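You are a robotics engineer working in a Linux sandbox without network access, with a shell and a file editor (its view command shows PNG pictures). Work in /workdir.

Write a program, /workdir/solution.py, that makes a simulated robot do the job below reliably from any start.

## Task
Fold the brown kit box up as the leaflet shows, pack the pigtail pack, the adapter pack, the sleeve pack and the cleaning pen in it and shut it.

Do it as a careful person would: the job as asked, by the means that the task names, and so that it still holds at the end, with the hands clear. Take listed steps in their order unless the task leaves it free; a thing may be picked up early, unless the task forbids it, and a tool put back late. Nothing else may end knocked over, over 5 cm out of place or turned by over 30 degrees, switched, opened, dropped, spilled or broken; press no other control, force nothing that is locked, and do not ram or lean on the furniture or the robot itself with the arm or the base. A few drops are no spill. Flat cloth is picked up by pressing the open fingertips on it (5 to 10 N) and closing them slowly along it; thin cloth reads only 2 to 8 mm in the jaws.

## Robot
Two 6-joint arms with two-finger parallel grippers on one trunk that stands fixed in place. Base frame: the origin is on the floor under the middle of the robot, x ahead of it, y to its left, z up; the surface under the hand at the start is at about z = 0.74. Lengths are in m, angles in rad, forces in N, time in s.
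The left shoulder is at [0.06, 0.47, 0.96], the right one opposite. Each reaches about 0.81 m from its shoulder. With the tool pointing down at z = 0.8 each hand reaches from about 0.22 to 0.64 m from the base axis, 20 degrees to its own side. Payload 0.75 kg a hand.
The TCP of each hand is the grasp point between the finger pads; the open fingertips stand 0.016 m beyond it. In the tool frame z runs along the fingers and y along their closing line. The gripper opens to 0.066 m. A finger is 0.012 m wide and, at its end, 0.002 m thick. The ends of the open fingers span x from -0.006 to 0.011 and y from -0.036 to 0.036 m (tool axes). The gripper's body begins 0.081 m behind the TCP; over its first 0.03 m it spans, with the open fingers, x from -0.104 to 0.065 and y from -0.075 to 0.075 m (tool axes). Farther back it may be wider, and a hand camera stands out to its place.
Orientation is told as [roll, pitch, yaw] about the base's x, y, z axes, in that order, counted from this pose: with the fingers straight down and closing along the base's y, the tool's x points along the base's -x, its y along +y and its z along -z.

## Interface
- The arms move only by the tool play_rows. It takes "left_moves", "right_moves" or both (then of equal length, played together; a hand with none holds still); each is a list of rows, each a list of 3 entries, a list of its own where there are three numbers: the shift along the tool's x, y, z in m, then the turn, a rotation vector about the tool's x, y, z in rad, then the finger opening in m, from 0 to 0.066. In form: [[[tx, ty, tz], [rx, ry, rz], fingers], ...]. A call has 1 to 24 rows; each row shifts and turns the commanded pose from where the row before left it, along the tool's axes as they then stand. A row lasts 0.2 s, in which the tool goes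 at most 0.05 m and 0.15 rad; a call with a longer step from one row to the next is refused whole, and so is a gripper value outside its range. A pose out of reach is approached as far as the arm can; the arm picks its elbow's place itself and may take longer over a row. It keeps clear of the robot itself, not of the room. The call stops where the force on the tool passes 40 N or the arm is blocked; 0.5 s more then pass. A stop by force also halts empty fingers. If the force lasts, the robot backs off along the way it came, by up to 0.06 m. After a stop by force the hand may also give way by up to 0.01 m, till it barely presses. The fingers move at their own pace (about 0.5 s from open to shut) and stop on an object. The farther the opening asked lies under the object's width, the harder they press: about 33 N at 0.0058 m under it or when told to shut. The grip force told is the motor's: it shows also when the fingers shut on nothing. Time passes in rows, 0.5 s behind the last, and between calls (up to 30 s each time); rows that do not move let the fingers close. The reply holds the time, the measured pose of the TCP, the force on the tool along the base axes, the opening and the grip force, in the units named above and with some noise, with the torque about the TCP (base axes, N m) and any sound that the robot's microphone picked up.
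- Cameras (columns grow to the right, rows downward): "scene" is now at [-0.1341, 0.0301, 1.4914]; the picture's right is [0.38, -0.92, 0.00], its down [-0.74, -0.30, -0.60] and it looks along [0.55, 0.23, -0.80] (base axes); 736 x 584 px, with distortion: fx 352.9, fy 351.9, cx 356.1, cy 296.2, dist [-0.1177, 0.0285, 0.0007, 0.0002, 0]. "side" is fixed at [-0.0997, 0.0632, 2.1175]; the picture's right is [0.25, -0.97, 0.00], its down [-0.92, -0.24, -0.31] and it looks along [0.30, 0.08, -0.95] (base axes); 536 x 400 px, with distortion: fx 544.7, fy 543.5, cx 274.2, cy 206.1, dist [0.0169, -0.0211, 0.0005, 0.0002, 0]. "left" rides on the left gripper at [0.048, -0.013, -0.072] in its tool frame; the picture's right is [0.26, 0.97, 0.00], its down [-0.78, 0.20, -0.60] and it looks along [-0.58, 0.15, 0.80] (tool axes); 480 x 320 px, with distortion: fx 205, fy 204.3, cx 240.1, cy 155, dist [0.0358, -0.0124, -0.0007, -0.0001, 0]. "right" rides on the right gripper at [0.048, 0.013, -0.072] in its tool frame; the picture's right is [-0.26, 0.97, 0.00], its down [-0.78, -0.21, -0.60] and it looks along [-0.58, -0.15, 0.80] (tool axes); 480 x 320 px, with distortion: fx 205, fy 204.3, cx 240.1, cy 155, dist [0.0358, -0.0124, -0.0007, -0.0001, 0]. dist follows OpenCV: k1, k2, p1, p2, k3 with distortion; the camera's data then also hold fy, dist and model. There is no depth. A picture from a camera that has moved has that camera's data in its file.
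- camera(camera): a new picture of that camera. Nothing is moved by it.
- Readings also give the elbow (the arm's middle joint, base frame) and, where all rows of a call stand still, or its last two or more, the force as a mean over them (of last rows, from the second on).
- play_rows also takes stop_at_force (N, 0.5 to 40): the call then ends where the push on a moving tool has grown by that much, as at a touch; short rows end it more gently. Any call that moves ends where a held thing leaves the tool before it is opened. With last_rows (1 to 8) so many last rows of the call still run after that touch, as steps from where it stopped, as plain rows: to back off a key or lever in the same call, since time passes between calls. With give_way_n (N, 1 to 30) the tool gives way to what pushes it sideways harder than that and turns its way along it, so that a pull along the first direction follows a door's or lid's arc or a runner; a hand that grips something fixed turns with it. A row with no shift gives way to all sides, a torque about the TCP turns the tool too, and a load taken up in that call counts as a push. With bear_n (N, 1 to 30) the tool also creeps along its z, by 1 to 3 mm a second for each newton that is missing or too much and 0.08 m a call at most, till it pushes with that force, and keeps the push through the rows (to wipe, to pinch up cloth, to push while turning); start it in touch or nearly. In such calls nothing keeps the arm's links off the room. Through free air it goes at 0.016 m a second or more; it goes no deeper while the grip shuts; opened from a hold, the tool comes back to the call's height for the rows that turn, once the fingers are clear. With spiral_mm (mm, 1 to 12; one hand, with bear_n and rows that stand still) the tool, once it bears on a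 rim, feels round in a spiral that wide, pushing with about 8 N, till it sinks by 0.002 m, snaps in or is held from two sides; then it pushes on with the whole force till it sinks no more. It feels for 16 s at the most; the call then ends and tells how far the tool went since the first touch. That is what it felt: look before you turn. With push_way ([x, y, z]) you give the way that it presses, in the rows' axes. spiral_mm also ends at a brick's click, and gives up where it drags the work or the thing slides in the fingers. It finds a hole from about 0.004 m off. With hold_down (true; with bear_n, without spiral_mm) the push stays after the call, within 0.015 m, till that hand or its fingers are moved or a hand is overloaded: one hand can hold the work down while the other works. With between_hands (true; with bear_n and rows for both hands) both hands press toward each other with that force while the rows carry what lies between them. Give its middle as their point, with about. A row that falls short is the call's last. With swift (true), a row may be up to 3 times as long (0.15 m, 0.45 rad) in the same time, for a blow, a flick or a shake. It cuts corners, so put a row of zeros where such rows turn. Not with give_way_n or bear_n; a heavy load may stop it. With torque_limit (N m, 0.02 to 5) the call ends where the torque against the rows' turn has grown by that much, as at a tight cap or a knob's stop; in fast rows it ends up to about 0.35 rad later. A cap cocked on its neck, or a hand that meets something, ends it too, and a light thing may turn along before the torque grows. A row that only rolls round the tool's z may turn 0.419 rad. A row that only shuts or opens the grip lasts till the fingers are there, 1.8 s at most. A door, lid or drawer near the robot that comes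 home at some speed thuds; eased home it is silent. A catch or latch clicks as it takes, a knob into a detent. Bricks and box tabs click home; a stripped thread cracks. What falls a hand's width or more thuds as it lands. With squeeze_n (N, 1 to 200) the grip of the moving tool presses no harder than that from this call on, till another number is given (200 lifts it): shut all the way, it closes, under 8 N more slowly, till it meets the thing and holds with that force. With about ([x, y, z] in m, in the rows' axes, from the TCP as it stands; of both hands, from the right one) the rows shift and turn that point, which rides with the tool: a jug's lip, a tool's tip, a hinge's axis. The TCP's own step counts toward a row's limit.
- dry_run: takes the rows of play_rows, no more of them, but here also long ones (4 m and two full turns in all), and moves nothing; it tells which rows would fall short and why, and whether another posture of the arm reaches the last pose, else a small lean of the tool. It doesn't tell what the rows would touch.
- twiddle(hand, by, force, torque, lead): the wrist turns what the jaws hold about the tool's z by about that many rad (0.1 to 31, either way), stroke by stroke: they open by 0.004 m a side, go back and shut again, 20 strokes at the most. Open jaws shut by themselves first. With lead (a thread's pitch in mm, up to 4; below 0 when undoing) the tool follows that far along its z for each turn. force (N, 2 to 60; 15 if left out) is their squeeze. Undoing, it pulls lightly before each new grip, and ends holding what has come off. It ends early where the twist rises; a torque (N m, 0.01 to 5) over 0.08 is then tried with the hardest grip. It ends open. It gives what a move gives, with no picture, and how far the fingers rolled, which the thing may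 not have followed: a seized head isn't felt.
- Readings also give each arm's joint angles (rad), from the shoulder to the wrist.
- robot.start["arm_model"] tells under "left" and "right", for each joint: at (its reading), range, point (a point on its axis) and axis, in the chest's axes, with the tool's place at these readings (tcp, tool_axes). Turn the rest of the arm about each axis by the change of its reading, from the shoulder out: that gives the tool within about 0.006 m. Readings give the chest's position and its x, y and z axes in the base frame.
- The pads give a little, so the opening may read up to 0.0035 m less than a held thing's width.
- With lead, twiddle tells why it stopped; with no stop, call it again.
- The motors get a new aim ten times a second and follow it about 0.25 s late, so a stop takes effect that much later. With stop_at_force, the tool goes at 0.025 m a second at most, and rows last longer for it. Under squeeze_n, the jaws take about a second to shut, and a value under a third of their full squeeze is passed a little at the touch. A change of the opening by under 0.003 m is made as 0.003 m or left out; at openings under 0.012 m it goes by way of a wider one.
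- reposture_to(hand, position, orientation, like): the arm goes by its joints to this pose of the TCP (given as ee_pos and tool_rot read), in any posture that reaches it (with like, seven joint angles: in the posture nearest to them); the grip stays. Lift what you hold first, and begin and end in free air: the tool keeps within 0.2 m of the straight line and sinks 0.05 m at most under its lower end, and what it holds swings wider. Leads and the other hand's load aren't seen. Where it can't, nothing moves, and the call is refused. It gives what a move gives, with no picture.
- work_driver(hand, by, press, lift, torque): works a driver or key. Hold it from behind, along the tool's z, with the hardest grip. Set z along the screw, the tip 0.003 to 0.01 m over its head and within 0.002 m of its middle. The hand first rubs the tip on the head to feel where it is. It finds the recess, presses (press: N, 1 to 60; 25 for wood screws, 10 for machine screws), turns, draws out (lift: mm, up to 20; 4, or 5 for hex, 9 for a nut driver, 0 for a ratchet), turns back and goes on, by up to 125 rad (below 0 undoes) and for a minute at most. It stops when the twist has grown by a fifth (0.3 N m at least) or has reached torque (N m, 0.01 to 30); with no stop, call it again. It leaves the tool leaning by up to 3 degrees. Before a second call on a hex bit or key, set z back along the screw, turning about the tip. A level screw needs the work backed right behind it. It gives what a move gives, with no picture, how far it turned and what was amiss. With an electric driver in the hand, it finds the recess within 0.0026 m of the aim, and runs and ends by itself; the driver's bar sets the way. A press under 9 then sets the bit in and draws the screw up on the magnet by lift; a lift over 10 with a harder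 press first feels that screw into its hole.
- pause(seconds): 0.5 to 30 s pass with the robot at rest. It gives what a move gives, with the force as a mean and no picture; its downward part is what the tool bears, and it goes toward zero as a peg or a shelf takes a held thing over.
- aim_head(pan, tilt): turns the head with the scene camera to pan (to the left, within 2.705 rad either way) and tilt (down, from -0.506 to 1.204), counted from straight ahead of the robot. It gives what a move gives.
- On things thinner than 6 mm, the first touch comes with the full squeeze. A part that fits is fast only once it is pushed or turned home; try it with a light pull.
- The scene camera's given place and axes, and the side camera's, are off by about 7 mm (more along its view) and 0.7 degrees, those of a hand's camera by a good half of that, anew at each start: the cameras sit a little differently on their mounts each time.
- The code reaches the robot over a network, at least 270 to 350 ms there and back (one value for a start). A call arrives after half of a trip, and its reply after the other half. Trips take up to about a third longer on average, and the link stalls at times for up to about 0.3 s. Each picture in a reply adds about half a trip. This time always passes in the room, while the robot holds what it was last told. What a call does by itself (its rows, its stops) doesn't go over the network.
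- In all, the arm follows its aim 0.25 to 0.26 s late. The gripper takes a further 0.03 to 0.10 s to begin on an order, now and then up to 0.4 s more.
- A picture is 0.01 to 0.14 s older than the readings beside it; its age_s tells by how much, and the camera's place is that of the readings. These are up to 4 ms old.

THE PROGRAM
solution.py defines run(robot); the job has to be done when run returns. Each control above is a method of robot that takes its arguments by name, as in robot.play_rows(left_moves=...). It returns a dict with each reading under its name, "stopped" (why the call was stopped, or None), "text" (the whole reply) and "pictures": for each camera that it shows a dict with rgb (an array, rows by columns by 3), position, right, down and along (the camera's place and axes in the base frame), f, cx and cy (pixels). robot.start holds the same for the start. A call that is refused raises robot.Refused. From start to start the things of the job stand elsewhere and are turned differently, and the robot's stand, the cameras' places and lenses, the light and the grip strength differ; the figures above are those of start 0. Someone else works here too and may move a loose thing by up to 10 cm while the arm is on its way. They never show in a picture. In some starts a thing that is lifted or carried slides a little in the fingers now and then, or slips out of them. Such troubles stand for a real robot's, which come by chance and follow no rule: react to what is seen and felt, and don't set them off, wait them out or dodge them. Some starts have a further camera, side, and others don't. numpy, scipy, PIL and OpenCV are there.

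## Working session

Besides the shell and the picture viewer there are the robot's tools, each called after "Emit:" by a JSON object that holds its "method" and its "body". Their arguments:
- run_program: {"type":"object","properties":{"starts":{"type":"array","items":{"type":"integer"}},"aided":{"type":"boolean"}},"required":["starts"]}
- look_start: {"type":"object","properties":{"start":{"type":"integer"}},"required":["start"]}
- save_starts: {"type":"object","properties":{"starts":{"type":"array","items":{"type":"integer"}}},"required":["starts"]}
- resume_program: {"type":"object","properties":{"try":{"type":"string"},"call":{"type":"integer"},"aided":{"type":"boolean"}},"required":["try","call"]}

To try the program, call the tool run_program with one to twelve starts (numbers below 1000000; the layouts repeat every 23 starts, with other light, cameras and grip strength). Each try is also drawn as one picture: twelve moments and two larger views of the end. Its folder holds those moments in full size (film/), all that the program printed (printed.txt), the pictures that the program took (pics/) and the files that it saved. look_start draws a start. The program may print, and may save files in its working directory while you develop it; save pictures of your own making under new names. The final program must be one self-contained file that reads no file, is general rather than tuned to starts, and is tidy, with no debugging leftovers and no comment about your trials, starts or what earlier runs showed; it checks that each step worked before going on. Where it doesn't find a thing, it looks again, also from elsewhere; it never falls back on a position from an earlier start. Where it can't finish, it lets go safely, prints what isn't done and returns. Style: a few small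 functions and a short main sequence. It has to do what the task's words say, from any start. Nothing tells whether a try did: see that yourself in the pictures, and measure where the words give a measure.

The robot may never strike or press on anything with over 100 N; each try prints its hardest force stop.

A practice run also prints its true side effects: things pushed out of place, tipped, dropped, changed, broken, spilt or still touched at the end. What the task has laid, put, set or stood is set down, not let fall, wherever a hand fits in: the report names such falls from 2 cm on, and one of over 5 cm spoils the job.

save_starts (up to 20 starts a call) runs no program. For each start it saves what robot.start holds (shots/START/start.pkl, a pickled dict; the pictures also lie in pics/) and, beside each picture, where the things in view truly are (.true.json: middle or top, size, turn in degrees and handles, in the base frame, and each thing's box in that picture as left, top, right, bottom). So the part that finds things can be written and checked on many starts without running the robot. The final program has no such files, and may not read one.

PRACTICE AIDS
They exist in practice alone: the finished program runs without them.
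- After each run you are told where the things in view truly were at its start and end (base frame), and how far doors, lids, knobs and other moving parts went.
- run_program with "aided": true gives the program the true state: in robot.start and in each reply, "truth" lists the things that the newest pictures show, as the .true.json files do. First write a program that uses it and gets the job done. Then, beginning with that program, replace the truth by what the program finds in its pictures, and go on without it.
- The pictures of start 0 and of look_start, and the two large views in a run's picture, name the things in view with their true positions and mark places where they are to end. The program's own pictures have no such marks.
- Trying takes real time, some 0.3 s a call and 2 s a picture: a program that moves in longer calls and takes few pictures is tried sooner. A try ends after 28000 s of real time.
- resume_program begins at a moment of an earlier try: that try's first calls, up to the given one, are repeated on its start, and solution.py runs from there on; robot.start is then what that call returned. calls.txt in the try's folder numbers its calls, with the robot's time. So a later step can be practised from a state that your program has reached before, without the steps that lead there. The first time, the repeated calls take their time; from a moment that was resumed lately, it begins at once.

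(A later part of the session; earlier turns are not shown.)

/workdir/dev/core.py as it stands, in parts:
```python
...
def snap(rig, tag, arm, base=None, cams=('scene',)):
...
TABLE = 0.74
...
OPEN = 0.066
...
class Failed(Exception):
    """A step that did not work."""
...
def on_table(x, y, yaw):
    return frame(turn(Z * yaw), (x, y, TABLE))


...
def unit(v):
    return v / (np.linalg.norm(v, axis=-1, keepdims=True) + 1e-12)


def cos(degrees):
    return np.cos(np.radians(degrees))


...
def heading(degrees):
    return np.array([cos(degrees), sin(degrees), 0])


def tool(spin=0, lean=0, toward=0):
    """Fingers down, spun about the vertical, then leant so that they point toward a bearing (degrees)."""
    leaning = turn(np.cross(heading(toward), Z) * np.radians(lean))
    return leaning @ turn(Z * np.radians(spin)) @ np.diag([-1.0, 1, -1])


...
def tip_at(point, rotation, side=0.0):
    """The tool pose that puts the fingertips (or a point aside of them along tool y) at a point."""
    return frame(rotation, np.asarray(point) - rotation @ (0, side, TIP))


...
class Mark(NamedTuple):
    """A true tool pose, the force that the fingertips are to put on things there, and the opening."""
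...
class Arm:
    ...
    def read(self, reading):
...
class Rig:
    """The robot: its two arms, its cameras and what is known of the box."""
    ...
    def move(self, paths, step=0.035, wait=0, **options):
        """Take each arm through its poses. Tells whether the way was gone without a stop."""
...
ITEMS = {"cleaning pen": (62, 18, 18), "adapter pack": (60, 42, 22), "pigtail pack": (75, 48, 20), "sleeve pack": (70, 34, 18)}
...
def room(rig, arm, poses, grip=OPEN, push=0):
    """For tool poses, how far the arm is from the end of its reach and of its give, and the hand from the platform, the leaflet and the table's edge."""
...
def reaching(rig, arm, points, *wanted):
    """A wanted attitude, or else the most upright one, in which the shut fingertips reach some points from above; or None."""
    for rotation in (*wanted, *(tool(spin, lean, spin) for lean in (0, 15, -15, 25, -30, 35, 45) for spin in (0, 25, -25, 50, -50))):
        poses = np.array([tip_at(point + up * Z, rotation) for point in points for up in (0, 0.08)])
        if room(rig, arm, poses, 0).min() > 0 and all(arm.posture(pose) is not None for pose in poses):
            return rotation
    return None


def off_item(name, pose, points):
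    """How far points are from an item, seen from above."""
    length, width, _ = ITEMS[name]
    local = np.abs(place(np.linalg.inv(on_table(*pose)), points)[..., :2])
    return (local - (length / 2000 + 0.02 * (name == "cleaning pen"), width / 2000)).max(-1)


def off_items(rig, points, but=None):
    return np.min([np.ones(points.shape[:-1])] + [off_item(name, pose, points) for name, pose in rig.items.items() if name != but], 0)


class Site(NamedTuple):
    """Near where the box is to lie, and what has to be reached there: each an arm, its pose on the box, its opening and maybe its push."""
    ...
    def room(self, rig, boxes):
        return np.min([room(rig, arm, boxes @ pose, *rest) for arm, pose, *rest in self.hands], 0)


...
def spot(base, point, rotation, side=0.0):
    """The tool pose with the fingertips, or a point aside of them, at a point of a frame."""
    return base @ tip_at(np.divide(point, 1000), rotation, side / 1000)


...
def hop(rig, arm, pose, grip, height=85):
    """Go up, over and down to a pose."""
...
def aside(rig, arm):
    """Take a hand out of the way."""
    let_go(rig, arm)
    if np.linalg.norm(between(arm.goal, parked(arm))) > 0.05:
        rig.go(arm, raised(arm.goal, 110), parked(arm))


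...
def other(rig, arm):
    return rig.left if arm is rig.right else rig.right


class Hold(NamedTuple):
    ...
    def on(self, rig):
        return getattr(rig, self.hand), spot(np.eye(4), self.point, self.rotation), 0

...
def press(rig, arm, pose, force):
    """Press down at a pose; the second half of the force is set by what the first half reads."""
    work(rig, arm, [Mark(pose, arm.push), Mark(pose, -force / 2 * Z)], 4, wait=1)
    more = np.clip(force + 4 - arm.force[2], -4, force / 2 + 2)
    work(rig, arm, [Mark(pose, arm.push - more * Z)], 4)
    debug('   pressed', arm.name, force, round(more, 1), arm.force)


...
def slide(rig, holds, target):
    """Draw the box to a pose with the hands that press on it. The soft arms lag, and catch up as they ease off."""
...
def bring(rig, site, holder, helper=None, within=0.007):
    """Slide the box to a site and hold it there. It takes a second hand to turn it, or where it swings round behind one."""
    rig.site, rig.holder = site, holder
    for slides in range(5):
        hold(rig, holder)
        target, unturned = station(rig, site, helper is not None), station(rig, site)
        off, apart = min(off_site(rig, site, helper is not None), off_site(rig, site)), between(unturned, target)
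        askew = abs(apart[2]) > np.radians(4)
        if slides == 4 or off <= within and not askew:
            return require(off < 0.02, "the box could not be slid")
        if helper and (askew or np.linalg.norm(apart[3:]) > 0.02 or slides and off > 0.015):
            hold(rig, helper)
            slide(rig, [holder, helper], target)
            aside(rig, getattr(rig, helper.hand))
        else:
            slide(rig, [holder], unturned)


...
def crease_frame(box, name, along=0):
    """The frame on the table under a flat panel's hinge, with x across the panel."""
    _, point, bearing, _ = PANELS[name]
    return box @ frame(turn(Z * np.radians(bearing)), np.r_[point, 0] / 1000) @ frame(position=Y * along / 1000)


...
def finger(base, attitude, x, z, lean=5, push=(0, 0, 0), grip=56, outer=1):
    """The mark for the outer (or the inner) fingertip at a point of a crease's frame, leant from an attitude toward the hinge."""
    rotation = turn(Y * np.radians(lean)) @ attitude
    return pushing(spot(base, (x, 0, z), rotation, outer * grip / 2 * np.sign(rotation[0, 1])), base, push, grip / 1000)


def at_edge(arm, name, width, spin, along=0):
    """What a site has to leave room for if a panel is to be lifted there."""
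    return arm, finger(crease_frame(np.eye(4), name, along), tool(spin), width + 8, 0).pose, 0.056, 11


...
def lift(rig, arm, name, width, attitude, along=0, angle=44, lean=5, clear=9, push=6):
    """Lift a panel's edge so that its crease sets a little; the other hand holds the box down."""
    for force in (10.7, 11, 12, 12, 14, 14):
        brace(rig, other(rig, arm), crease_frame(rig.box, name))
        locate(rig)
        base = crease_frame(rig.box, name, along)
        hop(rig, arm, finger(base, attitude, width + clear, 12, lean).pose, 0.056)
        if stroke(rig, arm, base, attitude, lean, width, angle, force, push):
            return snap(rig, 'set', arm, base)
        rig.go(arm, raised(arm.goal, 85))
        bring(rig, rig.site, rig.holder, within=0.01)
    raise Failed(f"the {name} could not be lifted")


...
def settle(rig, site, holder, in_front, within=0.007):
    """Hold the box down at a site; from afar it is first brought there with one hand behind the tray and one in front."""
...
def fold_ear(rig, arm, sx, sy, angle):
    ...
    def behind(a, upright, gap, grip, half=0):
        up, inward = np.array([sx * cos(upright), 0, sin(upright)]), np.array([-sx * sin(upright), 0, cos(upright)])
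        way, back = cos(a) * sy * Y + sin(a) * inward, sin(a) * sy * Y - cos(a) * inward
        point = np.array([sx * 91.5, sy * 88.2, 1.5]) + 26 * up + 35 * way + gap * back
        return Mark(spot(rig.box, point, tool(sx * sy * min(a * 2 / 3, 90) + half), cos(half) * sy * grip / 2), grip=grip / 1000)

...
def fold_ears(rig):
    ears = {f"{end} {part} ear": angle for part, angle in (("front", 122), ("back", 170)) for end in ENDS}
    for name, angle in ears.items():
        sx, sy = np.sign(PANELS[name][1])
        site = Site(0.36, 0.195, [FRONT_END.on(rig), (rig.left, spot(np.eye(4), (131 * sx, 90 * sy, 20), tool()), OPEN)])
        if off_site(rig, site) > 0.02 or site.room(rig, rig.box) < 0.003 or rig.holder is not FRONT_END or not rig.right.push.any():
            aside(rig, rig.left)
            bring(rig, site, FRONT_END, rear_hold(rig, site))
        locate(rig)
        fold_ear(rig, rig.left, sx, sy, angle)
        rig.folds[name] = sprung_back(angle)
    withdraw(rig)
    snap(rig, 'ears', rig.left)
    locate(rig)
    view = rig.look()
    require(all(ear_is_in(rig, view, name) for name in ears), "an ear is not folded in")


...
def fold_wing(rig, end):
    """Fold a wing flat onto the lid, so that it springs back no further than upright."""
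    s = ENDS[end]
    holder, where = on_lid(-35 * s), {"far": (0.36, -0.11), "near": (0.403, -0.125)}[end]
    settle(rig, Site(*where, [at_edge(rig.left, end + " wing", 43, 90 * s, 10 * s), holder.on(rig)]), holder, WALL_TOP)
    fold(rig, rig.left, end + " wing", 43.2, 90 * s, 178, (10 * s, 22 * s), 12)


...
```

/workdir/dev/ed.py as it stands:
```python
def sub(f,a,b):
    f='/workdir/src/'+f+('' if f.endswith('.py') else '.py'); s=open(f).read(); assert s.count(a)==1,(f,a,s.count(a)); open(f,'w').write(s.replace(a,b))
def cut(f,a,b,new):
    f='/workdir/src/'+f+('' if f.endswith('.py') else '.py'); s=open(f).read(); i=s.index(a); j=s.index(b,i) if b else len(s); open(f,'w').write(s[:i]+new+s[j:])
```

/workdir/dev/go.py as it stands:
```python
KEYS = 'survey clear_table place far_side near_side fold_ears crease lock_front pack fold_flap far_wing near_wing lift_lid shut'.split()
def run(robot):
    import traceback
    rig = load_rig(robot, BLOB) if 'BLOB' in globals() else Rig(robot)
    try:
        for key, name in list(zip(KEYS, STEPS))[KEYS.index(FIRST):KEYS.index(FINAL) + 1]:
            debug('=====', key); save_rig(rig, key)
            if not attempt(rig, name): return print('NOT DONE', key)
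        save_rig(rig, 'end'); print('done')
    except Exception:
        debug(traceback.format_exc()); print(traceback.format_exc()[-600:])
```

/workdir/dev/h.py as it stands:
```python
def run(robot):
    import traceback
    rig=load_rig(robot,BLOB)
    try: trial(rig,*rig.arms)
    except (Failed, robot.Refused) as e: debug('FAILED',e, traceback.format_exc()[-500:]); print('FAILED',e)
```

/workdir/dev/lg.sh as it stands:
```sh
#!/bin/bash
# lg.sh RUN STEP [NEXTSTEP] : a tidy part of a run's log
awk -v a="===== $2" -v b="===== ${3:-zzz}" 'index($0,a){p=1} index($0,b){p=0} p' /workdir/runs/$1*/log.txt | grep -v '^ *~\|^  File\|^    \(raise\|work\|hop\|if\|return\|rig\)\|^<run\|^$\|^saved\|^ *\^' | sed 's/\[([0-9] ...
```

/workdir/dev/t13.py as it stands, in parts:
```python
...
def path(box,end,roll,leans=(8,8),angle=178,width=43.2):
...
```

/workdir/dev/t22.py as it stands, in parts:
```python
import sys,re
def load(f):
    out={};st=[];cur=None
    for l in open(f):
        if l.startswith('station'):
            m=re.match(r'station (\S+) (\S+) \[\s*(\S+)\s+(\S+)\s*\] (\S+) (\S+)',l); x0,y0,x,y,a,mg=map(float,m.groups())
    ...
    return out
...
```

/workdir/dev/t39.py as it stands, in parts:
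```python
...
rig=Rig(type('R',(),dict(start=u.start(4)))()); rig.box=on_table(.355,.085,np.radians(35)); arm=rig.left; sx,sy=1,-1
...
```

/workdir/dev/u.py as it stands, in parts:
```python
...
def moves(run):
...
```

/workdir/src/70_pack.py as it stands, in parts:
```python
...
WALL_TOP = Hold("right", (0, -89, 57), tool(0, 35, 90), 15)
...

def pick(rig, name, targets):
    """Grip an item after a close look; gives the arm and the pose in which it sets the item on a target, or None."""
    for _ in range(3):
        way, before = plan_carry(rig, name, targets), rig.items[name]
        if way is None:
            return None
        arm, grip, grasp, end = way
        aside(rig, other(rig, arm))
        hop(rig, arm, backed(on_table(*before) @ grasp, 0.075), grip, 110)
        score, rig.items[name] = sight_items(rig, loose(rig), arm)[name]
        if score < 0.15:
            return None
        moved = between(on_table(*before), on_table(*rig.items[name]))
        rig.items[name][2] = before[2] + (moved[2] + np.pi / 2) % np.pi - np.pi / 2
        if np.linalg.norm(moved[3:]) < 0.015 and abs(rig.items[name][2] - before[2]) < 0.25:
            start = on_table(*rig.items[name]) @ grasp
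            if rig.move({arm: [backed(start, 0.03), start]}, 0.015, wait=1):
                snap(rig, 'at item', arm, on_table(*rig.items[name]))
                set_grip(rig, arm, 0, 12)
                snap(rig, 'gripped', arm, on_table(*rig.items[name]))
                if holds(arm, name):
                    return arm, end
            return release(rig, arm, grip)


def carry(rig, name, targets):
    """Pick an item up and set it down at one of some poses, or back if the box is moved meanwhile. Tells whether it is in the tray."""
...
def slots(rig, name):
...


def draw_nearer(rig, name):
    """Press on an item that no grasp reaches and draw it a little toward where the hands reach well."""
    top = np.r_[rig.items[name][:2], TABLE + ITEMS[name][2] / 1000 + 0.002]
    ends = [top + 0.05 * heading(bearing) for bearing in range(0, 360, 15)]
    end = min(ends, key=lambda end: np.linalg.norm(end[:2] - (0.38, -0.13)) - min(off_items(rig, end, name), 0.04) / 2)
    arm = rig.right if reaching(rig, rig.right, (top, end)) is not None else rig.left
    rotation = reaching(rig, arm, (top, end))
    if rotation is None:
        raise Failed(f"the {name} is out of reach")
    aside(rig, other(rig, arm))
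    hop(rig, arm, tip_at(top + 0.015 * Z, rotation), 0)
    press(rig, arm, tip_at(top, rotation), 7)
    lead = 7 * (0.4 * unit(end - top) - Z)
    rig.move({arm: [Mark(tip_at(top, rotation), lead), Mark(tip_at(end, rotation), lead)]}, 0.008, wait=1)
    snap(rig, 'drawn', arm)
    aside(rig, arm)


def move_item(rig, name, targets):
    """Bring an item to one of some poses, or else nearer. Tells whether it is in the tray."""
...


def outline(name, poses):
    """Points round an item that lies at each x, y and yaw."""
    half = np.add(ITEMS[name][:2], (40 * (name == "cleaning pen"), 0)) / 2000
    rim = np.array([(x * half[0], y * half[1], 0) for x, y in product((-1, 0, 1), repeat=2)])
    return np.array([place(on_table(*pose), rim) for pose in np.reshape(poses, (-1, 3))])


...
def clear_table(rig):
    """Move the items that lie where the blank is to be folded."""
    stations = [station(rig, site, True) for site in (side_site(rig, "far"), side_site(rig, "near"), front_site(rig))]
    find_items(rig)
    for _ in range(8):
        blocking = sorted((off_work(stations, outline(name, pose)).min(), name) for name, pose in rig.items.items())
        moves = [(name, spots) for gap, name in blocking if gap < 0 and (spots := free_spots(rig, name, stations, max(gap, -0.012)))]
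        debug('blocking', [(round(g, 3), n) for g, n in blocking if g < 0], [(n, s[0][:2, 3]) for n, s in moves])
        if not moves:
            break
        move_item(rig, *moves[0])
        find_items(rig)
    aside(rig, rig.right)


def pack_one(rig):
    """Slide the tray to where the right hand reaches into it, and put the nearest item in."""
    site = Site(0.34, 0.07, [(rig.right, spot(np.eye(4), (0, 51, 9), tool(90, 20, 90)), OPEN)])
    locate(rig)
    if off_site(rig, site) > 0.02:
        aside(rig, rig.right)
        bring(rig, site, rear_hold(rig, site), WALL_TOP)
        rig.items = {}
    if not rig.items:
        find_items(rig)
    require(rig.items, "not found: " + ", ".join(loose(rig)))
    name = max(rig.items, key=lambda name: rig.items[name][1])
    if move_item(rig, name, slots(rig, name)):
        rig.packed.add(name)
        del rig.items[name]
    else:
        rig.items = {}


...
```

View /workdir/runs/127_start303/film.png

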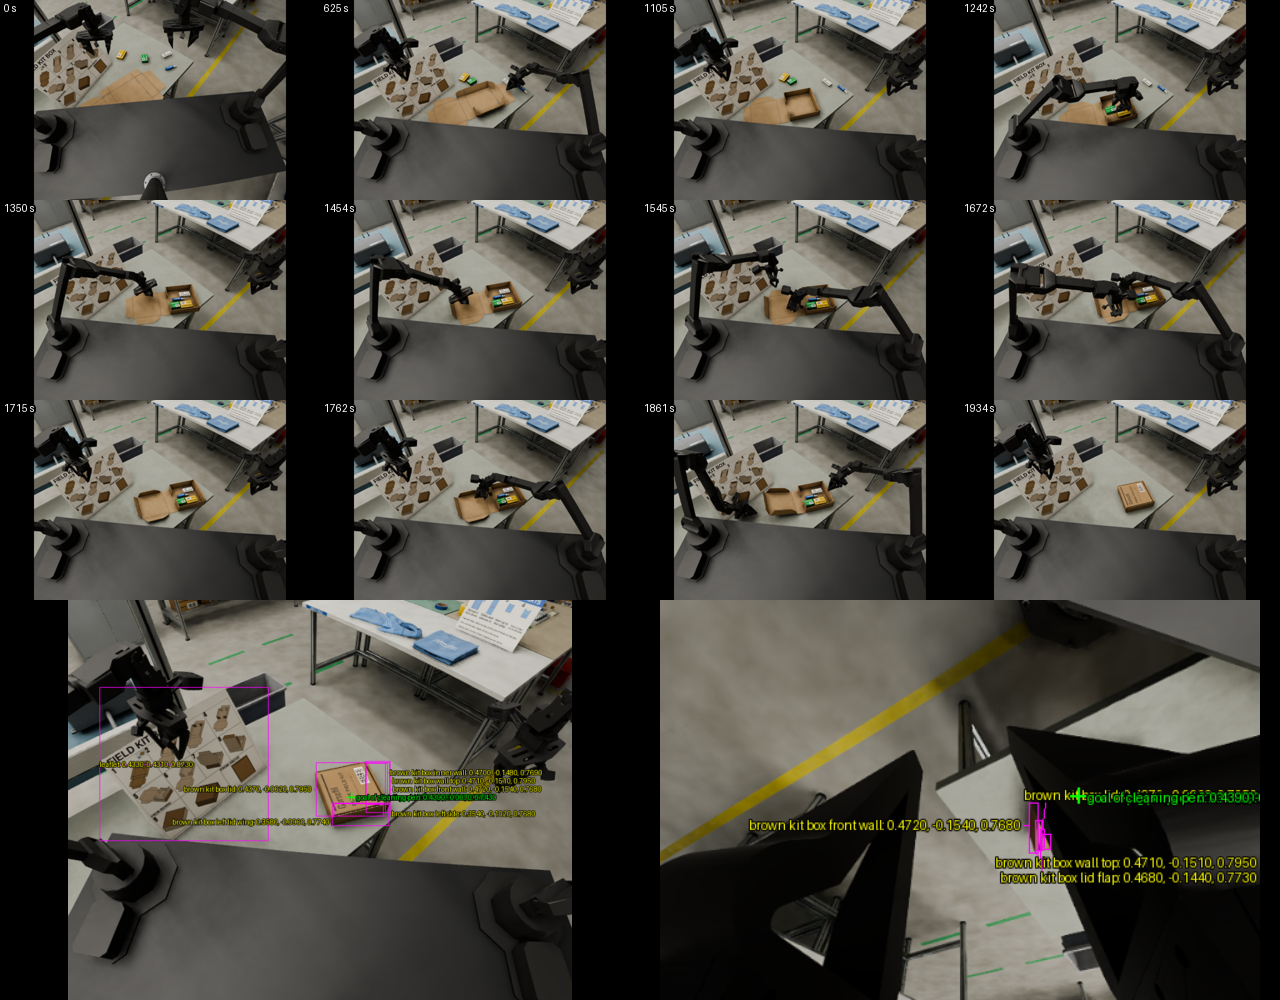

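```bash
cd /workdir/dev; python3 - <<'E'
from ed import *
# other hand aside before a one-hand slide; retries keep the place
sub('59_moves','''        else:
            slide(rig, [holder], unturned)''','''        else:
            aside(rig, other(rig, getattr(rig, holder.hand)))
            slide(rig, [holder], unturned)''')
sub('60_fold','''    for force in (10.7, 11, 12, 12, 14, 14):
''','''    here = Site(*rig.box[:2, 3], rig.site.hands)
    for force in (10.7, 11, 12, 12, 14, 14):
''')
sub('60_fold','bring(rig, rig.site, rig.holder, within=0.01)','bring(rig, here, rig.holder, within=0.01)')
# the wing's push in its site
sub('60_fold','''def at_edge(arm, name, width, spin, along=0):''','''def at_edge(arm, name, width, spin, along=0, roll=0, lean=5):''')
sub('60_fold','''finger(crease_frame(np.eye(4), name, along), tool(spin), width + 8, 0).pose, 0.056, 11''','''finger(crease_frame(np.eye(4), name, along), tool(spin, roll, -spin), width + 8, 0, lean).pose, 0.056, 11''')
sub('75_close','''    settle(rig, Site(*where, [at_edge(rig.left, end + " wing", 43, 90 * s, 10 * s), holder.on(rig)]), holder, WALL_TOP)
''','''    hands = [at_edge(rig.left, end + " wing", 43, 90 * s, 10 * s), at_edge(rig.left, end + " wing", 45, 90 * s, 22 * s, 12, 8), holder.on(rig)]
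    settle(rig, Site(*where, hands), holder, WALL_TOP)
''')
# ears
sub('60_fold','''tool(sx * sy * min(a * 2 / 3, 90) + half), cos(half)''','''tool(sx * sy * min(a * 2 / 3, 90) + half, 5 * (sy < 0), -90), cos(half)''')
sub('60_fold','''spot(np.eye(4), (131 * sx, 90 * sy, 20), tool()), OPEN)''','''spot(np.eye(4), (131 * sx, 94 * sy, 15), tool(0, 5 * (sy < 0), -90)), OPEN)''')
# items
sub('58_room','(0, 15, -15, 25, -30, 35, 45)','(0, 15, -15, 25, -30, 35, 45, 55)')
cut('70_pack','def draw_nearer','def outline','')
sub('70_pack','''def pick(rig, name, targets):
    """Grip an item after a close look; gives the arm and the pose in which it sets the item on a target, or None."""''','''def draw_nearer(rig, name):
    """Press on an item that no grasp reaches, by its near edge if need be, and draw it a little toward where the hands reach well."""
    middle = np.r_[rig.items[name][:2], TABLE + ITEMS[name][2] / 1000 + 0.002]
    ways = [0.05 * heading(bearing) for bearing in range(0, 360, 15)]
    way = min(ways, key=lambda way: np.linalg.norm((middle + way)[:2] - (0.38, -0.13)) - min(off_items(rig, middle + way, name), 0.04) / 2)
    for top, arm in product((middle, middle + unit(way) * (ITEMS[name][1] / 2000 - 0.008)), (rig.right, rig.left)):
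        rotation, lead = reaching(rig, arm, (top, top + way)), 7 * (0.4 * unit(way) - Z)
        if rotation is not None:
            aside(rig, other(rig, arm))
            hop(rig, arm, tip_at(top + 0.015 * Z, rotation), 0)
            press(rig, arm, tip_at(top, rotation), 7)
            rig.move({arm: [Mark(tip_at(top, rotation), lead), Mark(tip_at(top + way, rotation), lead)]}, 0.008, wait=1)
            snap(rig, 'drawn', arm)
            return aside(rig, arm)
    raise Failed(f"the {name} is out of reach")


def pick(rig, name, targets):
    """Grip an item after a close look, or else draw it nearer; gives the arm and the pose in which it sets the item on a target, or None."""''')
sub('70_pack','''        if way is None:
            return None
        arm, grip''','''        if way is None:
            return draw_nearer(rig, name)
        arm, grip''')
sub('70_pack','''        if np.linalg.norm(moved[3:]) < 0.015 and abs(rig.items[name][2] - before[2]) < 0.25:
            start = on_table(*rig.items[name]) @ grasp
''','''        start = on_table(*rig.items[name]) @ grasp
        if np.linalg.norm(moved[3:]) < 0.015 and abs(rig.items[name][2] - before[2]) < 0.25 and room(rig, arm, start, grip) > -0.002:
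''')
sub('70_pack','move_item(rig, *moves[0])','carry(rig, *moves[0])')
sub('70_pack','if move_item(rig, name, slots(rig, name)):','if carry(rig, name, slots(rig, name)):')
E
cd ..; ./mk.py; sed -n 50,125p src/70_pack.py
```

```text
                     off_walls(rig, target @ grasp))
        if margin > 0:
            cost = abs(between(item, target)[2]) / 1000 - min(margin, 0.01) + abs(tilt) / 3000 + abs(along) / 5 + abs(lean) / 30000 - gap / 5 + 0.002 * (arm is rig.left)
            ways.append((cost, arm, grip, tilted, target @ grasp))
    for _, arm, grip, grasp, end in sorted(ways, key=lambda way: way[0]):
        if all(map(arm.at_ease, (raised(backed(item @ grasp, 0.075), 110), item @ grasp, raised(end, 85), end))):
            return arm, grip, grasp, end
    return None


def holds(arm, name):
    return -0.006 < arm.width - ITEMS[name][1] / 1000 < 0.004


def draw_nearer(rig, name):
    """Press on an item that no grasp reaches, by its near edge if need be, and draw it a little toward where the hands reach well."""
    middle = np.r_[rig.items[name][:2], TABLE + ITEMS[name][2] / 1000 + 0.002]
    ways = [0.05 * heading(bearing) for bearing in range(0, 360, 15)]
    way = min(ways, key=lambda way: np.linalg.norm((middle + way)[:2] - (0.38, -0.13)) - min(off_items(rig, middle + way, name), 0.04) / 2)
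    for top, arm in product((middle, middle + unit(way) * (ITEMS[name][1] / 2000 - 0.008)), (rig.right, rig.left)):
        rotation, lead = reaching(rig, arm, (top, top + way)), 7 * (0.4 * unit(way) - Z)
        if rotation is not None:
            aside(rig, other(rig, arm))
            hop(rig, arm, tip_at(top + 0.015 * Z, rotation), 0)
            press(rig, arm, tip_at(top, rotation), 7)
            rig.move({arm: [Mark(tip_at(top, rotation), lead), Mark(tip_at(top + way, rotation), lead)]}, 0.008, wait=1)
            snap(rig, 'drawn', arm)
            return aside(rig, arm)
    raise Failed(f"the {name} is out of reach")


def pick(rig, name, targets):
    """Grip an item after a close look, or else draw it nearer; gives the arm and the pose in which it sets the item on a target, or None."""
    for _ in range(3):
        way, before = plan_carry(rig, name, targets), rig.items[name]
        if way is None:
            return draw_nearer(rig, name)
        arm, grip, grasp, end = way
        aside(rig, other(rig, arm))
        hop(rig, arm, backed(on_table(*before) @ grasp, 0.075), grip, 110)
        score, rig.items[name] = sight_items(rig, loose(rig), arm)[name]
        if score < 0.15:
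            return None
        moved = between(on_table(*before), on_table(*rig.items[name]))
        rig.items[name][2] = before[2] + (moved[2] + np.pi / 2) % np.pi - np.pi / 2
        start = on_table(*rig.items[name]) @ grasp
        if np.linalg.norm(moved[3:]) < 0.015 and abs(rig.items[name][2] - before[2]) < 0.25 and room(rig, arm, start, grip) > -0.002:
            if rig.move({arm: [backed(start, 0.03), start]}, 0.015, wait=1):
                snap(rig, 'at item', arm, on_table(*rig.items[name]))
                set_grip(rig, arm, 0, 12)
                snap(rig, 'gripped', arm, on_table(*rig.items[name]))
                if holds(arm, name):
                    return arm, end
            return release(rig, arm, grip)


def carry(rig, name, targets):
    """Pick an item up and set it down at one of some poses, or back if the box is moved meanwhile. Tells whether it is in the tray."""
    picked = pick(rig, name, targets)
    if picked is None:
        return False
    (arm, end), start = picked, picked[0].goal
    over = rig.move({arm: [raised(start, 85), raised(end, 85)]}, 0.025)
    if holds(arm, name):
        way = [raised(end, 25), end] if over and locate(rig) < 0.012 else [raised(start, 85), raised(start, 25), start]
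        rig.move({arm: way}, 0.012, wait=1)
    snap(rig, 'put', arm)
    inside = np.abs(between(rig.box, arm.pose)[3:5]).max() < 0.085
    release(rig, arm, ITEMS[name][1] / 1000 + 0.008)
    return inside


def slots(rig, name):
    return [rig.box @ frame(turn(Z * yaw), np.r_[SLOTS[name], 3] / 1000) for yaw in (np.pi / 2, -np.pi / 2)]
```

```bash
cd /workdir; cat src/55_items.py; cat > dev/t51.py <<'E'
import sys,json,numpy as np
sys.path.insert(0,'/workdir/dev'); import u
G={'__name__':'s'}; exec(compile(open('/workdir/dev/core.py').read(),'core','exec'),G); globals().update({k:v for k,v in G.items() if k!='__name__'})
lay=json.load(open('/workdir/dev/lay.json')); leaf=json.load(open('/workdir/dev/leaf.json')); edge=json.load(open('/workdir/dev/edge.json'))
class Robot: start=u.start(21)
rig=Rig(Robot()); rig.leaflet=on_table(*leaf['21']); rig.edges=np.array([[0,-1,0,1.]])
for y in (-.3,-.2,-.13,-.05,0,.05,.15):
    o=[]
    for arm in rig.arms:
        xs=[x for x in np.arange(.55,.85,.005) if reaching(rig,arm,[np.array([x,y,.762])]) is not None]
        o.append(round(max(xs),3) if xs else None)
    print(y,o)
for s,L in lay.items(): print(s,[(n[:3],round(p[0],2),round(p[1],2)) for n,p in L.items() if p[0]>.58])
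E
python3 dev/t51.py
```

```text
# ---------------------------------------------------------------- the leaflet

# The middles of its drawings in mm, to the right of the board's middle and up from its foot.
DRAWINGS = np.array([(-152, 219), (-53, 226), (47, 225), (149, 224), (-151, 144), (-51, 136), (45, 135), (145, 136),
                     (-153, 51), (-27, 50), (124, 43)])


def on_board(points):
    """Points of the slanting board in the frame of its foot, whose x runs backward."""
    return np.asarray(points) @ np.array([(0, -1, 0), (0.5, 0, 0.866)]) / 1000


def find_leaflet(view):
    """The pose of the leaflet's foot, from the pattern of its drawings."""
    pattern = on_board(DRAWINGS[:, None] + [(0, 0), (-50, 0), (50, 0), (0, 43), (0, -41)])
    brown = cv2.GaussianBlur(view.brown, (0, 0), 1.5)
    best, score = np.array([0.5, 0.3, 0]), 0
    for shift, turning, count in ((0.015, 0.06, 22), (0.004, 0.015, 5)):
        steps = np.arange(-count, count + 1)
        spots, yaws = best[:2] + shift * np.stack(np.meshgrid(steps, steps), -1).reshape(-1, 2), best[2] + turning * steps
        for yaw in yaws:
            pixels = view.project(place(on_table(0, 0, yaw), pattern) + np.insert(spots, 2, 0, 1)[:, None, None])
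            found = sample(brown, pixels)
            rise = np.clip((found[..., :1] - found[..., 1:]) / 0.1, -1, 1)
            scores = ((rise.min(2) + rise.mean(2)) * (sample(view.hidden, pixels[:, :, 0], 1) == 0)).sum(1) / 2
            if scores.max() > score:
                best, score = np.r_[spots[scores.argmax()], yaw], scores.max()
    debug("leaflet", best.round(3), round(score, 1))
    if score < 4:
        raise Failed("the leaflet is not in sight")
    return on_table(*best)


def clutter(rig, view):
    """The pixels that the box and the leaflet cover."""
    mask = draw_box(view, rig.box, rig.folds)
    corners = [(x, y, z) for y in (-0.21, 0.21) for x, z in ((0, 0), (0.15, 0), (0.15, 0.26))]
    cv2.fillConvexPoly(mask, cv2.convexHull(np.clip(view.project(place(rig.leaflet, corners)), -9999, 9999).astype(np.int32)), 1)
    return cv2.dilate(mask, np.ones((5, 5)))


def find_edges(rig, view):
    """The table's edges to the right of the box: for each long, straight step in brightness, its outward normal and its offset."""
    light, covered = np.log(view.colour.sum(2) + 30), clutter(rig, view) + view.hidden
    middle, offsets, edges = np.array([0.42, -0.05, TABLE]), np.arange(0.03, 0.45, 0.004), []
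    for bearing in np.arange(-160, -19, 1.5):
        out = heading(bearing)
        lines = middle + offsets[:, None, None] * out + np.arange(-0.25, 0.25, 0.01)[:, None] * heading(bearing + 90)
        inner, outer = view.project(lines - 0.005 * out), view.project(lines + 0.005 * out)
        seen = sample(covered, inner, 1) + sample(covered, outer, 1) == 0
        steps = (sample(light, inner) - sample(light, outer)) * seen
        strong = np.abs(np.tanh(steps / 0.06).sum(1)) > np.maximum(0.7 * seen.sum(1), 16)
        unbroken = np.abs(uniform_filter1d(np.tanh(steps / 0.03), 36, mode="constant")).max(1) > 0.88
        edges += [np.r_[out, middle @ out + offset] for offset in offsets[strong | unbroken]]
    return np.array(edges + [np.r_[-Y, 1]])


# ---------------------------------------------------------------- the things to pack

# Length, width and height in mm; of the pen, its blue body.
ITEMS = {"cleaning pen": (62, 18, 18), "adapter pack": (60, 42, 22), "pigtail pack": (75, 48, 20), "sleeve pack": (70, 34, 18)}
CELL = 0.002


class Plan:
    """A picture redrawn as from above at the height of the packs' tops, its colours counted from the table's."""

    def __init__(self, view, masked):
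        self.grid, self.eye = table_grid(CELL) + 0.02 * Z, view.pose[:3, 3]
        pixels = view.project(self.grid)
        colour = np.dstack([sample(view.colour[..., k], pixels) for k in range(3)])
        seen = sample(masked, pixels, 1) == 0
        bare = colour[seen & (colour.min(2) > 45) & (np.linalg.norm(self.grid[..., :2] - (0.4, -0.1), axis=2) < 0.25)]
        table = np.median(bare, 0) if len(bare) else np.full(3, 128.0)
        grey = np.ptp(np.log((colour + 12) / (table + 12)), axis=2) < 0.2
        robot = (grey & (colour.sum(2) < 0.55 * table.sum()) | (colour.max(2) < 25)).astype(np.uint8)
        seen &= cv2.dilate(cv2.morphologyEx(robot, cv2.MORPH_OPEN, np.ones((9, 9))), np.ones((3, 3))) == 0
        table = cv2.medianBlur(np.where((seen & grey)[..., None], colour, table).astype(np.uint8), 61)
        self.shade = np.log((colour + 12) / (table + 12.0)).transpose(2, 0, 1)
        red, green, blue = self.shade
        tints = (blue - np.maximum(red + 0.1, green), green - np.maximum(red, blue),
                 np.minimum(green - blue - 1.2 * (red - green), 3 * (red - green) + 0.1), np.minimum(self.shade.min(0), 0.2 - np.ptp(self.shade, axis=0)))
        self.tint = {name: np.clip(tint / 0.1 - 0.5, 0, 1) * seen for name, tint in zip(ITEMS, tints)}
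        self.thing = np.max([*self.tint.values(), np.clip(self.shade.max(0) / 0.1 - 0.5, 0, 1) * seen], 0)
        self.bare, self.seen = (np.abs(self.shade).max(0) < 0.12) * seen, seen * 1.0

    def at(self, image, points):
        return sample(image, (points - self.grid[0, 0, :2])[..., ::-1] / CELL)

    def block(self, name, poses):
        """For an item at each x, y and yaw: points round its top, the same round its outline, and the normals there."""
        length, width, height = np.divide(ITEMS[name], 1000)
        rim, out = along_outline(np.array([(-1, -1), (1, -1), (1, 1), (-1, 1)]) * (length / 2, width / 2), 0.007)
        axes = np.stack([np.cos(poses[:, 2:]), np.sin(poses[:, 2:])], -1)
        rim, out = (v[:, :1] * axes + v[:, 1:2] * axes[..., ::-1] * (-1, 1) for v in (rim, out))
        top, sink = poses[:, None, :2] + rim, (self.eye[:2] - poses[:, None, :2]) * height / (self.eye[2] - TABLE)
        return top, top + sink * ((sink * out).sum(2, keepdims=True) > 0), out

    def contrast(self, points, out):
        inner, outer = points - 0.0025 * out, points + 0.0025 * out
        step = np.max([np.abs(self.at(shade, inner) - self.at(shade, outer)) for shade in self.shade], 0)
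        return np.where(self.at(self.seen, inner) * self.at(self.seen, outer) > 0.9, np.tanh(step / 0.3), 0.3).mean(1)

    def fit(self, name, point):
        """How well the item fits near a point, and its x, y and yaw there."""
        best = np.r_[point, 0]
        for shift, turning, count in ((0.004, np.pi / 15, 5), (0.0015, 0.06, 2), (0.0006, 0.02, 2)):
            shifts, turns = shift * np.arange(-count, count + 1), turning * np.arange(-1.5 * count, 1.5 * count + 1)
            poses = best + np.stack(np.meshgrid(shifts, shifts, turns), -1).reshape(-1, 3)
            top, outline, out = self.block(name, poses)
            filled = self.at(self.thing + (1 - self.seen) / 2, np.hstack([top - 0.003 * out, top - 0.009 * out])).mean(1)
            around = self.at(self.bare + (1 - self.seen) / 2 - self.thing, outline + 0.008 * out).mean(1)
            scores = (self.contrast(top, out) + self.contrast(outline, out)) * (0.5 + filled) * (2 + around) / 9
            k = scores.argmax()
            best = poses[k]
        hue = self.at(self.tint[name], np.vstack([top[k] - 0.003 * out[k], top[k] - 0.009 * out[k], outline[k] - 0.003 * out[k]])).mean()
        return scores[k] * np.tanh(hue / (0.3 if name == "sleeve pack" else 0.06)), best

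    def find(self, names, area):
        """For each of the named items, how well it fits at best within an area of the grid, and its x, y and yaw there."""
        found, free = {}, area & (np.linalg.norm(self.grid[..., :2] - (0.42, -0.1), axis=2) < 0.36)
        for name in names:
            lure = self.thing * np.tanh(cv2.GaussianBlur(self.tint[name], (0, 0), 10) / 0.03)
            heat = (cv2.GaussianBlur(lure, (0, 0), 7) - cv2.GaussianBlur(lure, (0, 0), 20)) * free
            peaks = np.argwhere((heat == cv2.dilate(heat, np.ones((15, 15)))) & (heat > 0.04))
            fits = sorted((self.fit(name, self.grid[x, y, :2]) for x, y in sorted(peaks, key=lambda cell: -heat[tuple(cell)])[:6]), key=lambda fit: -fit[0])
            fits = [fit for fit in fits if all(score < 0.3 or np.linalg.norm(fit[1][:2] - pose[:2]) > 0.025 for score, pose in found.values())]
            debug('  ', name[:3], [(round(float(f[0]), 2), f[1].round(3)) for f in fits[:2]])
            found[name] = score, pose = fits[0] if fits else (0, np.zeros(3))
            if score > 0.3:
                free &= np.linalg.norm(self.grid[..., :2] - pose[:2], axis=2) > 0.035
        return found
-0.3 [None, np.float64(0.775)]
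-0.2 [None, np.float64(0.735)]
-0.13 [None, np.float64(0.705)]
-0.05 [np.float64(0.585), np.float64(0.665)]
0 [np.float64(0.62), np.float64(0.625)]
0.05 [np.float64(0.585), np.float64(0.57)]
0.15 [np.float64(0.565), None]
0 []
1 []
2 []
3 [('sle', 0.64, -0.19)]
4 [('pig', 0.6, 0.16)]
5 []
6 [('pig', 0.6, -0.07)]
7 []
8 []
9 [('ada', 0.62, -0.14)]
10 []
11 []
12 []
13 []
14 []
15 []
16 []
17 []
18 []
19 [('pig', 0.6, -0.18)]
20 []
21 [('pig', 0.63, -0.14)]
22 []
```

```bash
cd /workdir; W=160 dev/lg.sh 127_start205 pack | grep -v "^   [a-z][a-z][a-z] \[" | head -60; (python3 dev/fake.py 0 1 2 3 4 5 6 7 8 9 10 11 > /tmp/f1.txt & python3 dev/fake.py 12 13 14 15 16 17 18 19 20 21 22 > /tmp/f2.txt; wait); cat /tmp/f1.txt /tmp/f2.txt > /tmp/f.txt; python3 dev/t22.py /tmp/f.txt
```

```text
===== pack
located [0.364 0.182] -2.9 {}  
station 0.34 0.07 [0.34 0.06] -3.0 0.013
station 0.34 0.07 [0.34 0.06] 0.0 0.013
located [0.364 0.182] -3.0 {}  
   pressed left 14 9.0 [-1.  -0.6 19. ]
station 0.34 0.07 [0.34 0.06] 0.0 0.013
station 0.34 0.07 [0.34 0.06] -3.0 0.013
station 0.34 0.07 [0.34 0.06] 0.0 0.013
station 0.34 0.07 [0.34 0.06] -3.0 0.013
   lag left [-0.  2.  2.] [0.34 0.06] -3.0
located [0.354 0.081] -0.8 {}  
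located [0.354 0.081] -0.8 {}  
   pressed left 14 9.0 [-0.5  0.1 19.2]
station 0.34 0.07 [0.34 0.06] 0.0 0.013
station 0.34 0.07 [0.34 0.06] -1.0 0.013
station 0.34 0.07 [0.34 0.06] 0.0 0.013
station 0.34 0.07 [0.34 0.06] -1.0 0.013
located [0.354 0.081] -0.8 {}  
   pressed right 15 9.5 [1.7 1.8 3.1]
   lag left [-0.  1.  1.] [0.34 0.06] 0.0
   lag right [-2. -0.  1.] [0.34 0.06] 0.0
located [0.344 0.062] 0.9 {}  
   pressed left 14 9.0 [ 0.7 -0.6 13.9]
station 0.34 0.07 [0.34 0.06] 0.0 0.013
station 0.34 0.07 [0.34 0.06] 1.0 0.012
station 0.34 0.07 [0.34 0.06] 0.0 0.013
station 0.34 0.07 [0.34 0.06] 1.0 0.012
items {'cle': array([ 0.386, -0.203, -0.524]), 'ada': array([ 0.496, -0.152, -0.444]), 'pig': array([ 0.633, -0.137,  0.962]), 'sle': array([ 0.243, -0.241,  0.
located [0.345 0.062] 1.0 {}  
station 0.34 0.07 [0.34 0.06] 1.0 0.012
items {'cle': array([ 0.386, -0.203, -0.524]), 'ada': array([ 0.496, -0.152, -0.444]), 'pig': array([ 0.723, -0.128,  0.942]), 'sle': array([ 0.243, -0.241,  0.
FAILED pack the items the pigtail pack is out of reach 
located [0.344 0.062] 1.0 {}  
station 0.34 0.07 [0.34 0.06] 1.0 0.012
items {'cle': array([ 0.386, -0.203, -0.544]), 'ada': array([ 0.496, -0.152, -0.444]), 'pig': array([ 0.722, -0.128,  0.942]), 'sle': array([ 0.243, -0.242,  0.
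FAILED pack the items the pigtail pack is out of reach 
located [0.344 0.062] 1.0 {}  
station 0.34 0.07 [0.34 0.06] 1.0 0.012
items {'cle': array([ 0.386, -0.203, -0.524]), 'ada': array([ 0.496, -0.152, -0.444]), 'pig': array([ 0.723, -0.128,  0.942]), 'sle': array([ 0.243, -0.241,  0.
FAILED pack the items the pigtail pack is out of reach 
located [0.345 0.062] 1.0 {}  
station 0.34 0.07 [0.34 0.06] 1.0 0.012
items {'cle': array([ 0.386, -0.203, -0.524]), 'ada': array([ 0.496, -0.152, -0.444]), 'pig': array([ 0.723, -0.128,  0.942]), 'sle': array([ 0.243, -0.241,  0.
FAILED pack the items the pigtail pack is out of reach 
== /tmp/f.txt
0 about 953 s pigR sleR cleR adaR cleR pigR sleR  |
1 about 909 s cleR adaR sleR cleR pigR  |
       3 0.128 WRIST r press<hold<bring<place_blank
2 about 912 s sleR cleR sleR adaR pigR  |
3 about 888 s cleR sleR adaR pigR  |
4 about 1042 s cleR sleR pigL adaR sleR cleR  | 345/195:+25,-220,10 399/195:-20,-150,30 36/.19:+10,-140,30 375/.11:+55,+40,20
5 about 889 s cleR pigR adaR sleR  |
12 about 927 s pigR pigR adaR cleR sleR  | 399/195:-20,-20,5 399/195:-30,-30,10Traceback (most recent call last):
  File "/workdir/dev/fake.py", line 62, in <module>
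    for name,step in list(G['STEPS'].items())[1:]: step(rig)
                                                   ~~~~^^^^^
  File "solution.py", line 1719, in clear_table
    carry(rig, *moves[0])
    ~~~~~^^^^^^^^^^^^^^^^
  File "/workdir/dev/fake.py", line 48, in carry2
    way=G['plan_carry'](rig,name,targets); ok=carry(rig,name,targets); p=way[3]@np.linalg.inv(way[2]); world[name]=np.r_[p[:2,3],G['yaw_of'](p)]; told.append(name[:3]+way[0].name[0].upper()); return ok
                                                                         ~~~^^^
TypeError: 'NoneType' object is not subscriptable
Traceback (most recent call last):
  File "/workdir/dev/fake.py", line 62, in <module>
    for name,step in list(G['STEPS'].items())[1:]: step(rig)
                                                   ~~~~^^^^^
  File "solution.py", line 1748, in pack
    pack_one(rig)
    ~~~~~~~~^^^^^
  File "solution.py", line 1736, in pack_one
    if carry(rig, name, slots(rig, name)):
       ~~~~~^^^^^^^^^^^^^^^^^^^^^^^^^^^^^
  File "/workdir/dev/fake.py", line 48, in carry2
    way=G['plan_carry'](rig,name,targets); ok=carry(rig,name,targets); p=way[3]@np.linalg.inv(way[2]); world[name]=np.r_[p[:2,3],G['yaw_of'](p)]; told.append(name[:3]+way[0].name[0].upper()); return ok
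                                                                         ~~~^^^
TypeError: 'NoneType' object is not subscriptable
```

```bash
cd /workdir/dev; python3 - <<'E'
from ed import *
sub('70_pack','''    for top, arm in product((middle, middle + unit(way) * (ITEMS[name][1] / 2000 - 0.008)), (rig.right, rig.left)):
''','''    tops = middle + np.outer((0, 0.2, 0.4, 0.6), way)
    for top, arm in product(tops[off_item(name, rig.items[name], tops) < -0.007], (rig.right, rig.left)):
''')
s=open('fake.py').read()
s=s.replace("way=G['plan_carry'](rig,name,targets); ok=carry(rig,name,targets); p=","way=G['plan_carry'](rig,name,targets); ok=carry(rig,name,targets)\n    if way is None: return ok\n    p=")
open('fake.py','w').write(s)
E
cd ..; ./mk.py; (python3 dev/fake.py 0 1 2 3 4 5 6 7 8 9 10 11 > /tmp/f1.txt & python3 dev/fake.py 12 13 14 15 16 17 18 19 20 21 22 > /tmp/f2.txt; wait); cat /tmp/f1.txt /tmp/f2.txt > /tmp/f.txt; python3 dev/t22.py /tmp/f.txt; grep -n "^ *[0-9]*\b.* s" runs/127_start205/calls.txt | tail -25 | cut -c1-110
```

```text
== /tmp/f.txt
0 about 953 s pigR sleR cleR adaR cleR pigR sleR  |
1 about 909 s cleR adaR sleR cleR pigR  |
       3 0.128 WRIST r press<hold<bring<place_blank
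2 about 912 s sleR cleR sleR adaR pigR  |
3 about 888 s cleR sleR adaR pigR  |
4 about 1042 s cleR sleR pigL adaR sleR cleR  | 345/195:+25,-220,10 399/195:-20,-150,30 36/.19:+10,-140,30 375/.11:+55,+40,20
5 about 889 s cleR pigR adaR sleR  |
6 about 960 s adaR sleR draw-pig pigR cleR sleL adaR  |
7 about 903 s cleR sleR pigR cleR adaR  |
8 about 913 s adaR adaR cleR pigR sleR  |
9 about 907 s adaR draw-cle cleR pigR sleR  |
10 about 946 s cleR draw-ada draw-ada adaR pigR cleR sleR  |
11 about 881 s adaR cleR pigR sleR  |
       3 0.158 WRIST r press<hold<bring<place_blank
12 about 927 s pigR pigR adaR cleR sleR  | 399/195:-20,-20,5 399/195:-30,-30,10
13 about 963 s draw-pig draw-pig pigR cleR pigR sleR adaR cleR  | 399/195:+5,-130,5
14 about 886 s pigR sleR adaR cleR  |
15 about 953 s cleR sleR draw-pig pigR sleR adaR cleR  |
16 about 912 s draw-cle cleR pigR adaR sleR  | 399/195:-30,-30,30
17 about 915 s cleR adaR cleR sleR pigR  |
18 about 932 s adaR sleR sleR pigR cleR adaR  |
19 about 891 s adaR cleR pigR sleR  |
20 about 932 s adaR cleR sleR cleR adaR pigR  |
21 about 919 s pigR adaR cleR sleR  | 399/195:-10,+30,0
22 about 971 s draw-pig pigR sleR adaR adaR pigR sleR cleR  |
368:368 731.6 s play_rows
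369:369 733.2 s play_rows
370:370 736.8 s play_rows
371:371 738.1 s play_rows
372:372 739.1 s play_rows
373:373 741.1 s play_rows
374:374 741.4 s camera
375:375 744.4 s play_rows
376:376 745.8 s play_rows
377:377 748.5 s play_rows
378:378 751.4 s play_rows
379:379 751.7 s camera
380:380 754.2 s play_rows
381:381 757.6 s play_rows
382:382 759.0 s play_rows
383:383 759.3 s camera
384:384 760.6 s camera
385:385 764.7 s play_rows
386:386 765.0 s camera
387:387 766.6 s camera
388:388 767.3 s camera
389:389 768.9 s camera
390:390 769.7 s camera
391:391 771.2 s camera
392:392 772.0 s camera
```

```bash
cd /workdir; ./mk.py pack pack 127_start205 764.7
```

```text
127_start205 ['385 764.7 s play_rows']
```

Emit:
{"method": "resume_program", "body": {"try": "127_start205", "call": 385}}

```text
start 205: the program ran to its end; ended at 916 s after 72 calls; force stops 2, the hardest at 40 N; side effects: none; picture: runs/128_start205/film.png
truly, at the start (base frame, m): brown kit box middle [0.351, 0.104, 0.741], turned 30.0 degrees; pigtail pack middle [0.627, -0.14, 0.75], turned -125.0 degrees; brown kit box inside top [0.35, 0.106, 0.743], turned 30.0 degrees; adapter pack middle [0.491, -0.155, 0.751], turned -27.0 degrees; sleeve pack middle [0.238, -0.246, 0.749], turned 4.0 degrees; cleaning pen middle [0.375, -0.203, 0.749], turned 151.0 degrees; brown kit box left front ear middle [0.308, -0.056, 0.741], turned to -0.0 degrees (shut 90.0, open 0.0); brown kit box left side middle [0.249, 0.045, 0.741], turned to 0.0 degrees (shut 90.0, open 0.0); brown kit box front wall middle [0.41, 0.002, 0.741], turned to -0.0 degrees (shut 90.0, open 0.0); brown kit box inner wall middle [0.44, -0.049, 0.741], turned to -0.0 degrees (shut 90.0, open 0.0); brown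 kit box back wall middle [0.292, 0.207, 0.741], turned to -0.0 degrees (shut 90.0, open 0.0); brown kit box right side middle [0.453, 0.164, 0.741], turned to 0.0 degrees (shut 90.0, open 0.0); brown kit box wall top middle [0.425, -0.024, 0.741], turned to -0.0 degrees (shut 90.0, open 0.0); brown kit box left back ear middle [0.19, 0.147, 0.741], turned to 0.0 degrees (shut 90.0, open 0.0); brown kit box right front ear middle [0.512, 0.062, 0.741], turned to -0.0 degrees (shut 90.0, open 0.0); brown kit box right back ear middle [0.394, 0.265, 0.741], turned to 0.0 degrees (shut 90.0, open 0.0)
truly, at the end (base frame, m): brown kit box middle [0.342, 0.061, 0.741], turned 1.0 degrees; pigtail pack middle [0.307, 0.029, 0.753], turned -88.0 degrees; brown kit box inside top [0.342, 0.063, 0.743], turned 1.0 degrees; adapter pack middle [0.302, 0.112, 0.754], turned -89.0 degrees; sleeve pack middle [0.386, 0.03, 0.752], turned -92.0 degrees; cleaning pen middle [0.348, 0.099, 0.752], turned 91.0 degrees; brown kit box left lid wing middle [0.23, 0.294, 0.742], turned to 0.1 degrees (shut 90.0, open 0.0); brown kit box lid flap middle [0.335, 0.401, 0.742], turned to 0.1 degrees (shut 90.0, open 0.0); brown kit box lid middle [0.337, 0.293, 0.742], turned to -0.0 degrees (shut 90.0, open 0.0); brown kit box left back ear middle [0.277, 0.151, 0.769], turned to 85.2 degrees (shut 90.0, open 0.0); brown kit box right lid wing middle [0.445, 0.298, 0.742], turned to 0.1 degrees (shut 90.0, open 0.0); brown kit box back wall middle [0.34, 0.18, 0.742], turned to 0.0 degrees (shut 90.0, open 0.0); brown kit box right back ear middle [0.403, 0.151, 0.769], turned to 88.8 degrees (shut 90.0, open 0.0); brown kit box left side middle [0.25, 0.06, 0.768], turned to 88.9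 degrees (shut 90.0, open 0.0); brown kit box wall top middle [0.344, -0.027, 0.795], turned to 83.8 degrees (shut 90.0, open 0.0)
truly, parts that move: brown kit box left front ear turns from 90 (shut) to 0 (open) degrees: -0 at the start, -7.6 to 117.1 on the way, 89.6 at the end; brown kit box left side turns from 90 (shut) to 0 (open) degrees: 0 at the start, 0 to 139 on the way, 88.9 at the end; brown kit box front wall turns from 90 (shut) to 0 (open) degrees: -0 at the start, -0.2 to 91.1 on the way, 89.5 at the end; brown kit box inner wall turns from 90 (shut) to 0 (open) degrees: -0 at the start, -0 to 109.3 on the way, 95.4 at the end; brown kit box back wall turns from 90 (shut) to 0 (open) degrees: -0 at the start, -0.8 to 0.2 on the way, 0 at the end; brown kit box right side turns from 90 (shut) to 0 (open) degrees: 0 at the start, 0 to 132.8 on the way, 88.9 at the end; brown kit box wall top turns from 90 (shut) to 0 (open) degrees: -0 at the start, -1.5 to 89.5 on the way, 83.8 at the end; brown kit box left back ear turns from 90 (shut) to 0 (open) degrees: 0 at the start, -7.6 to 165.8 on the way, 85.2 at the end
done
```

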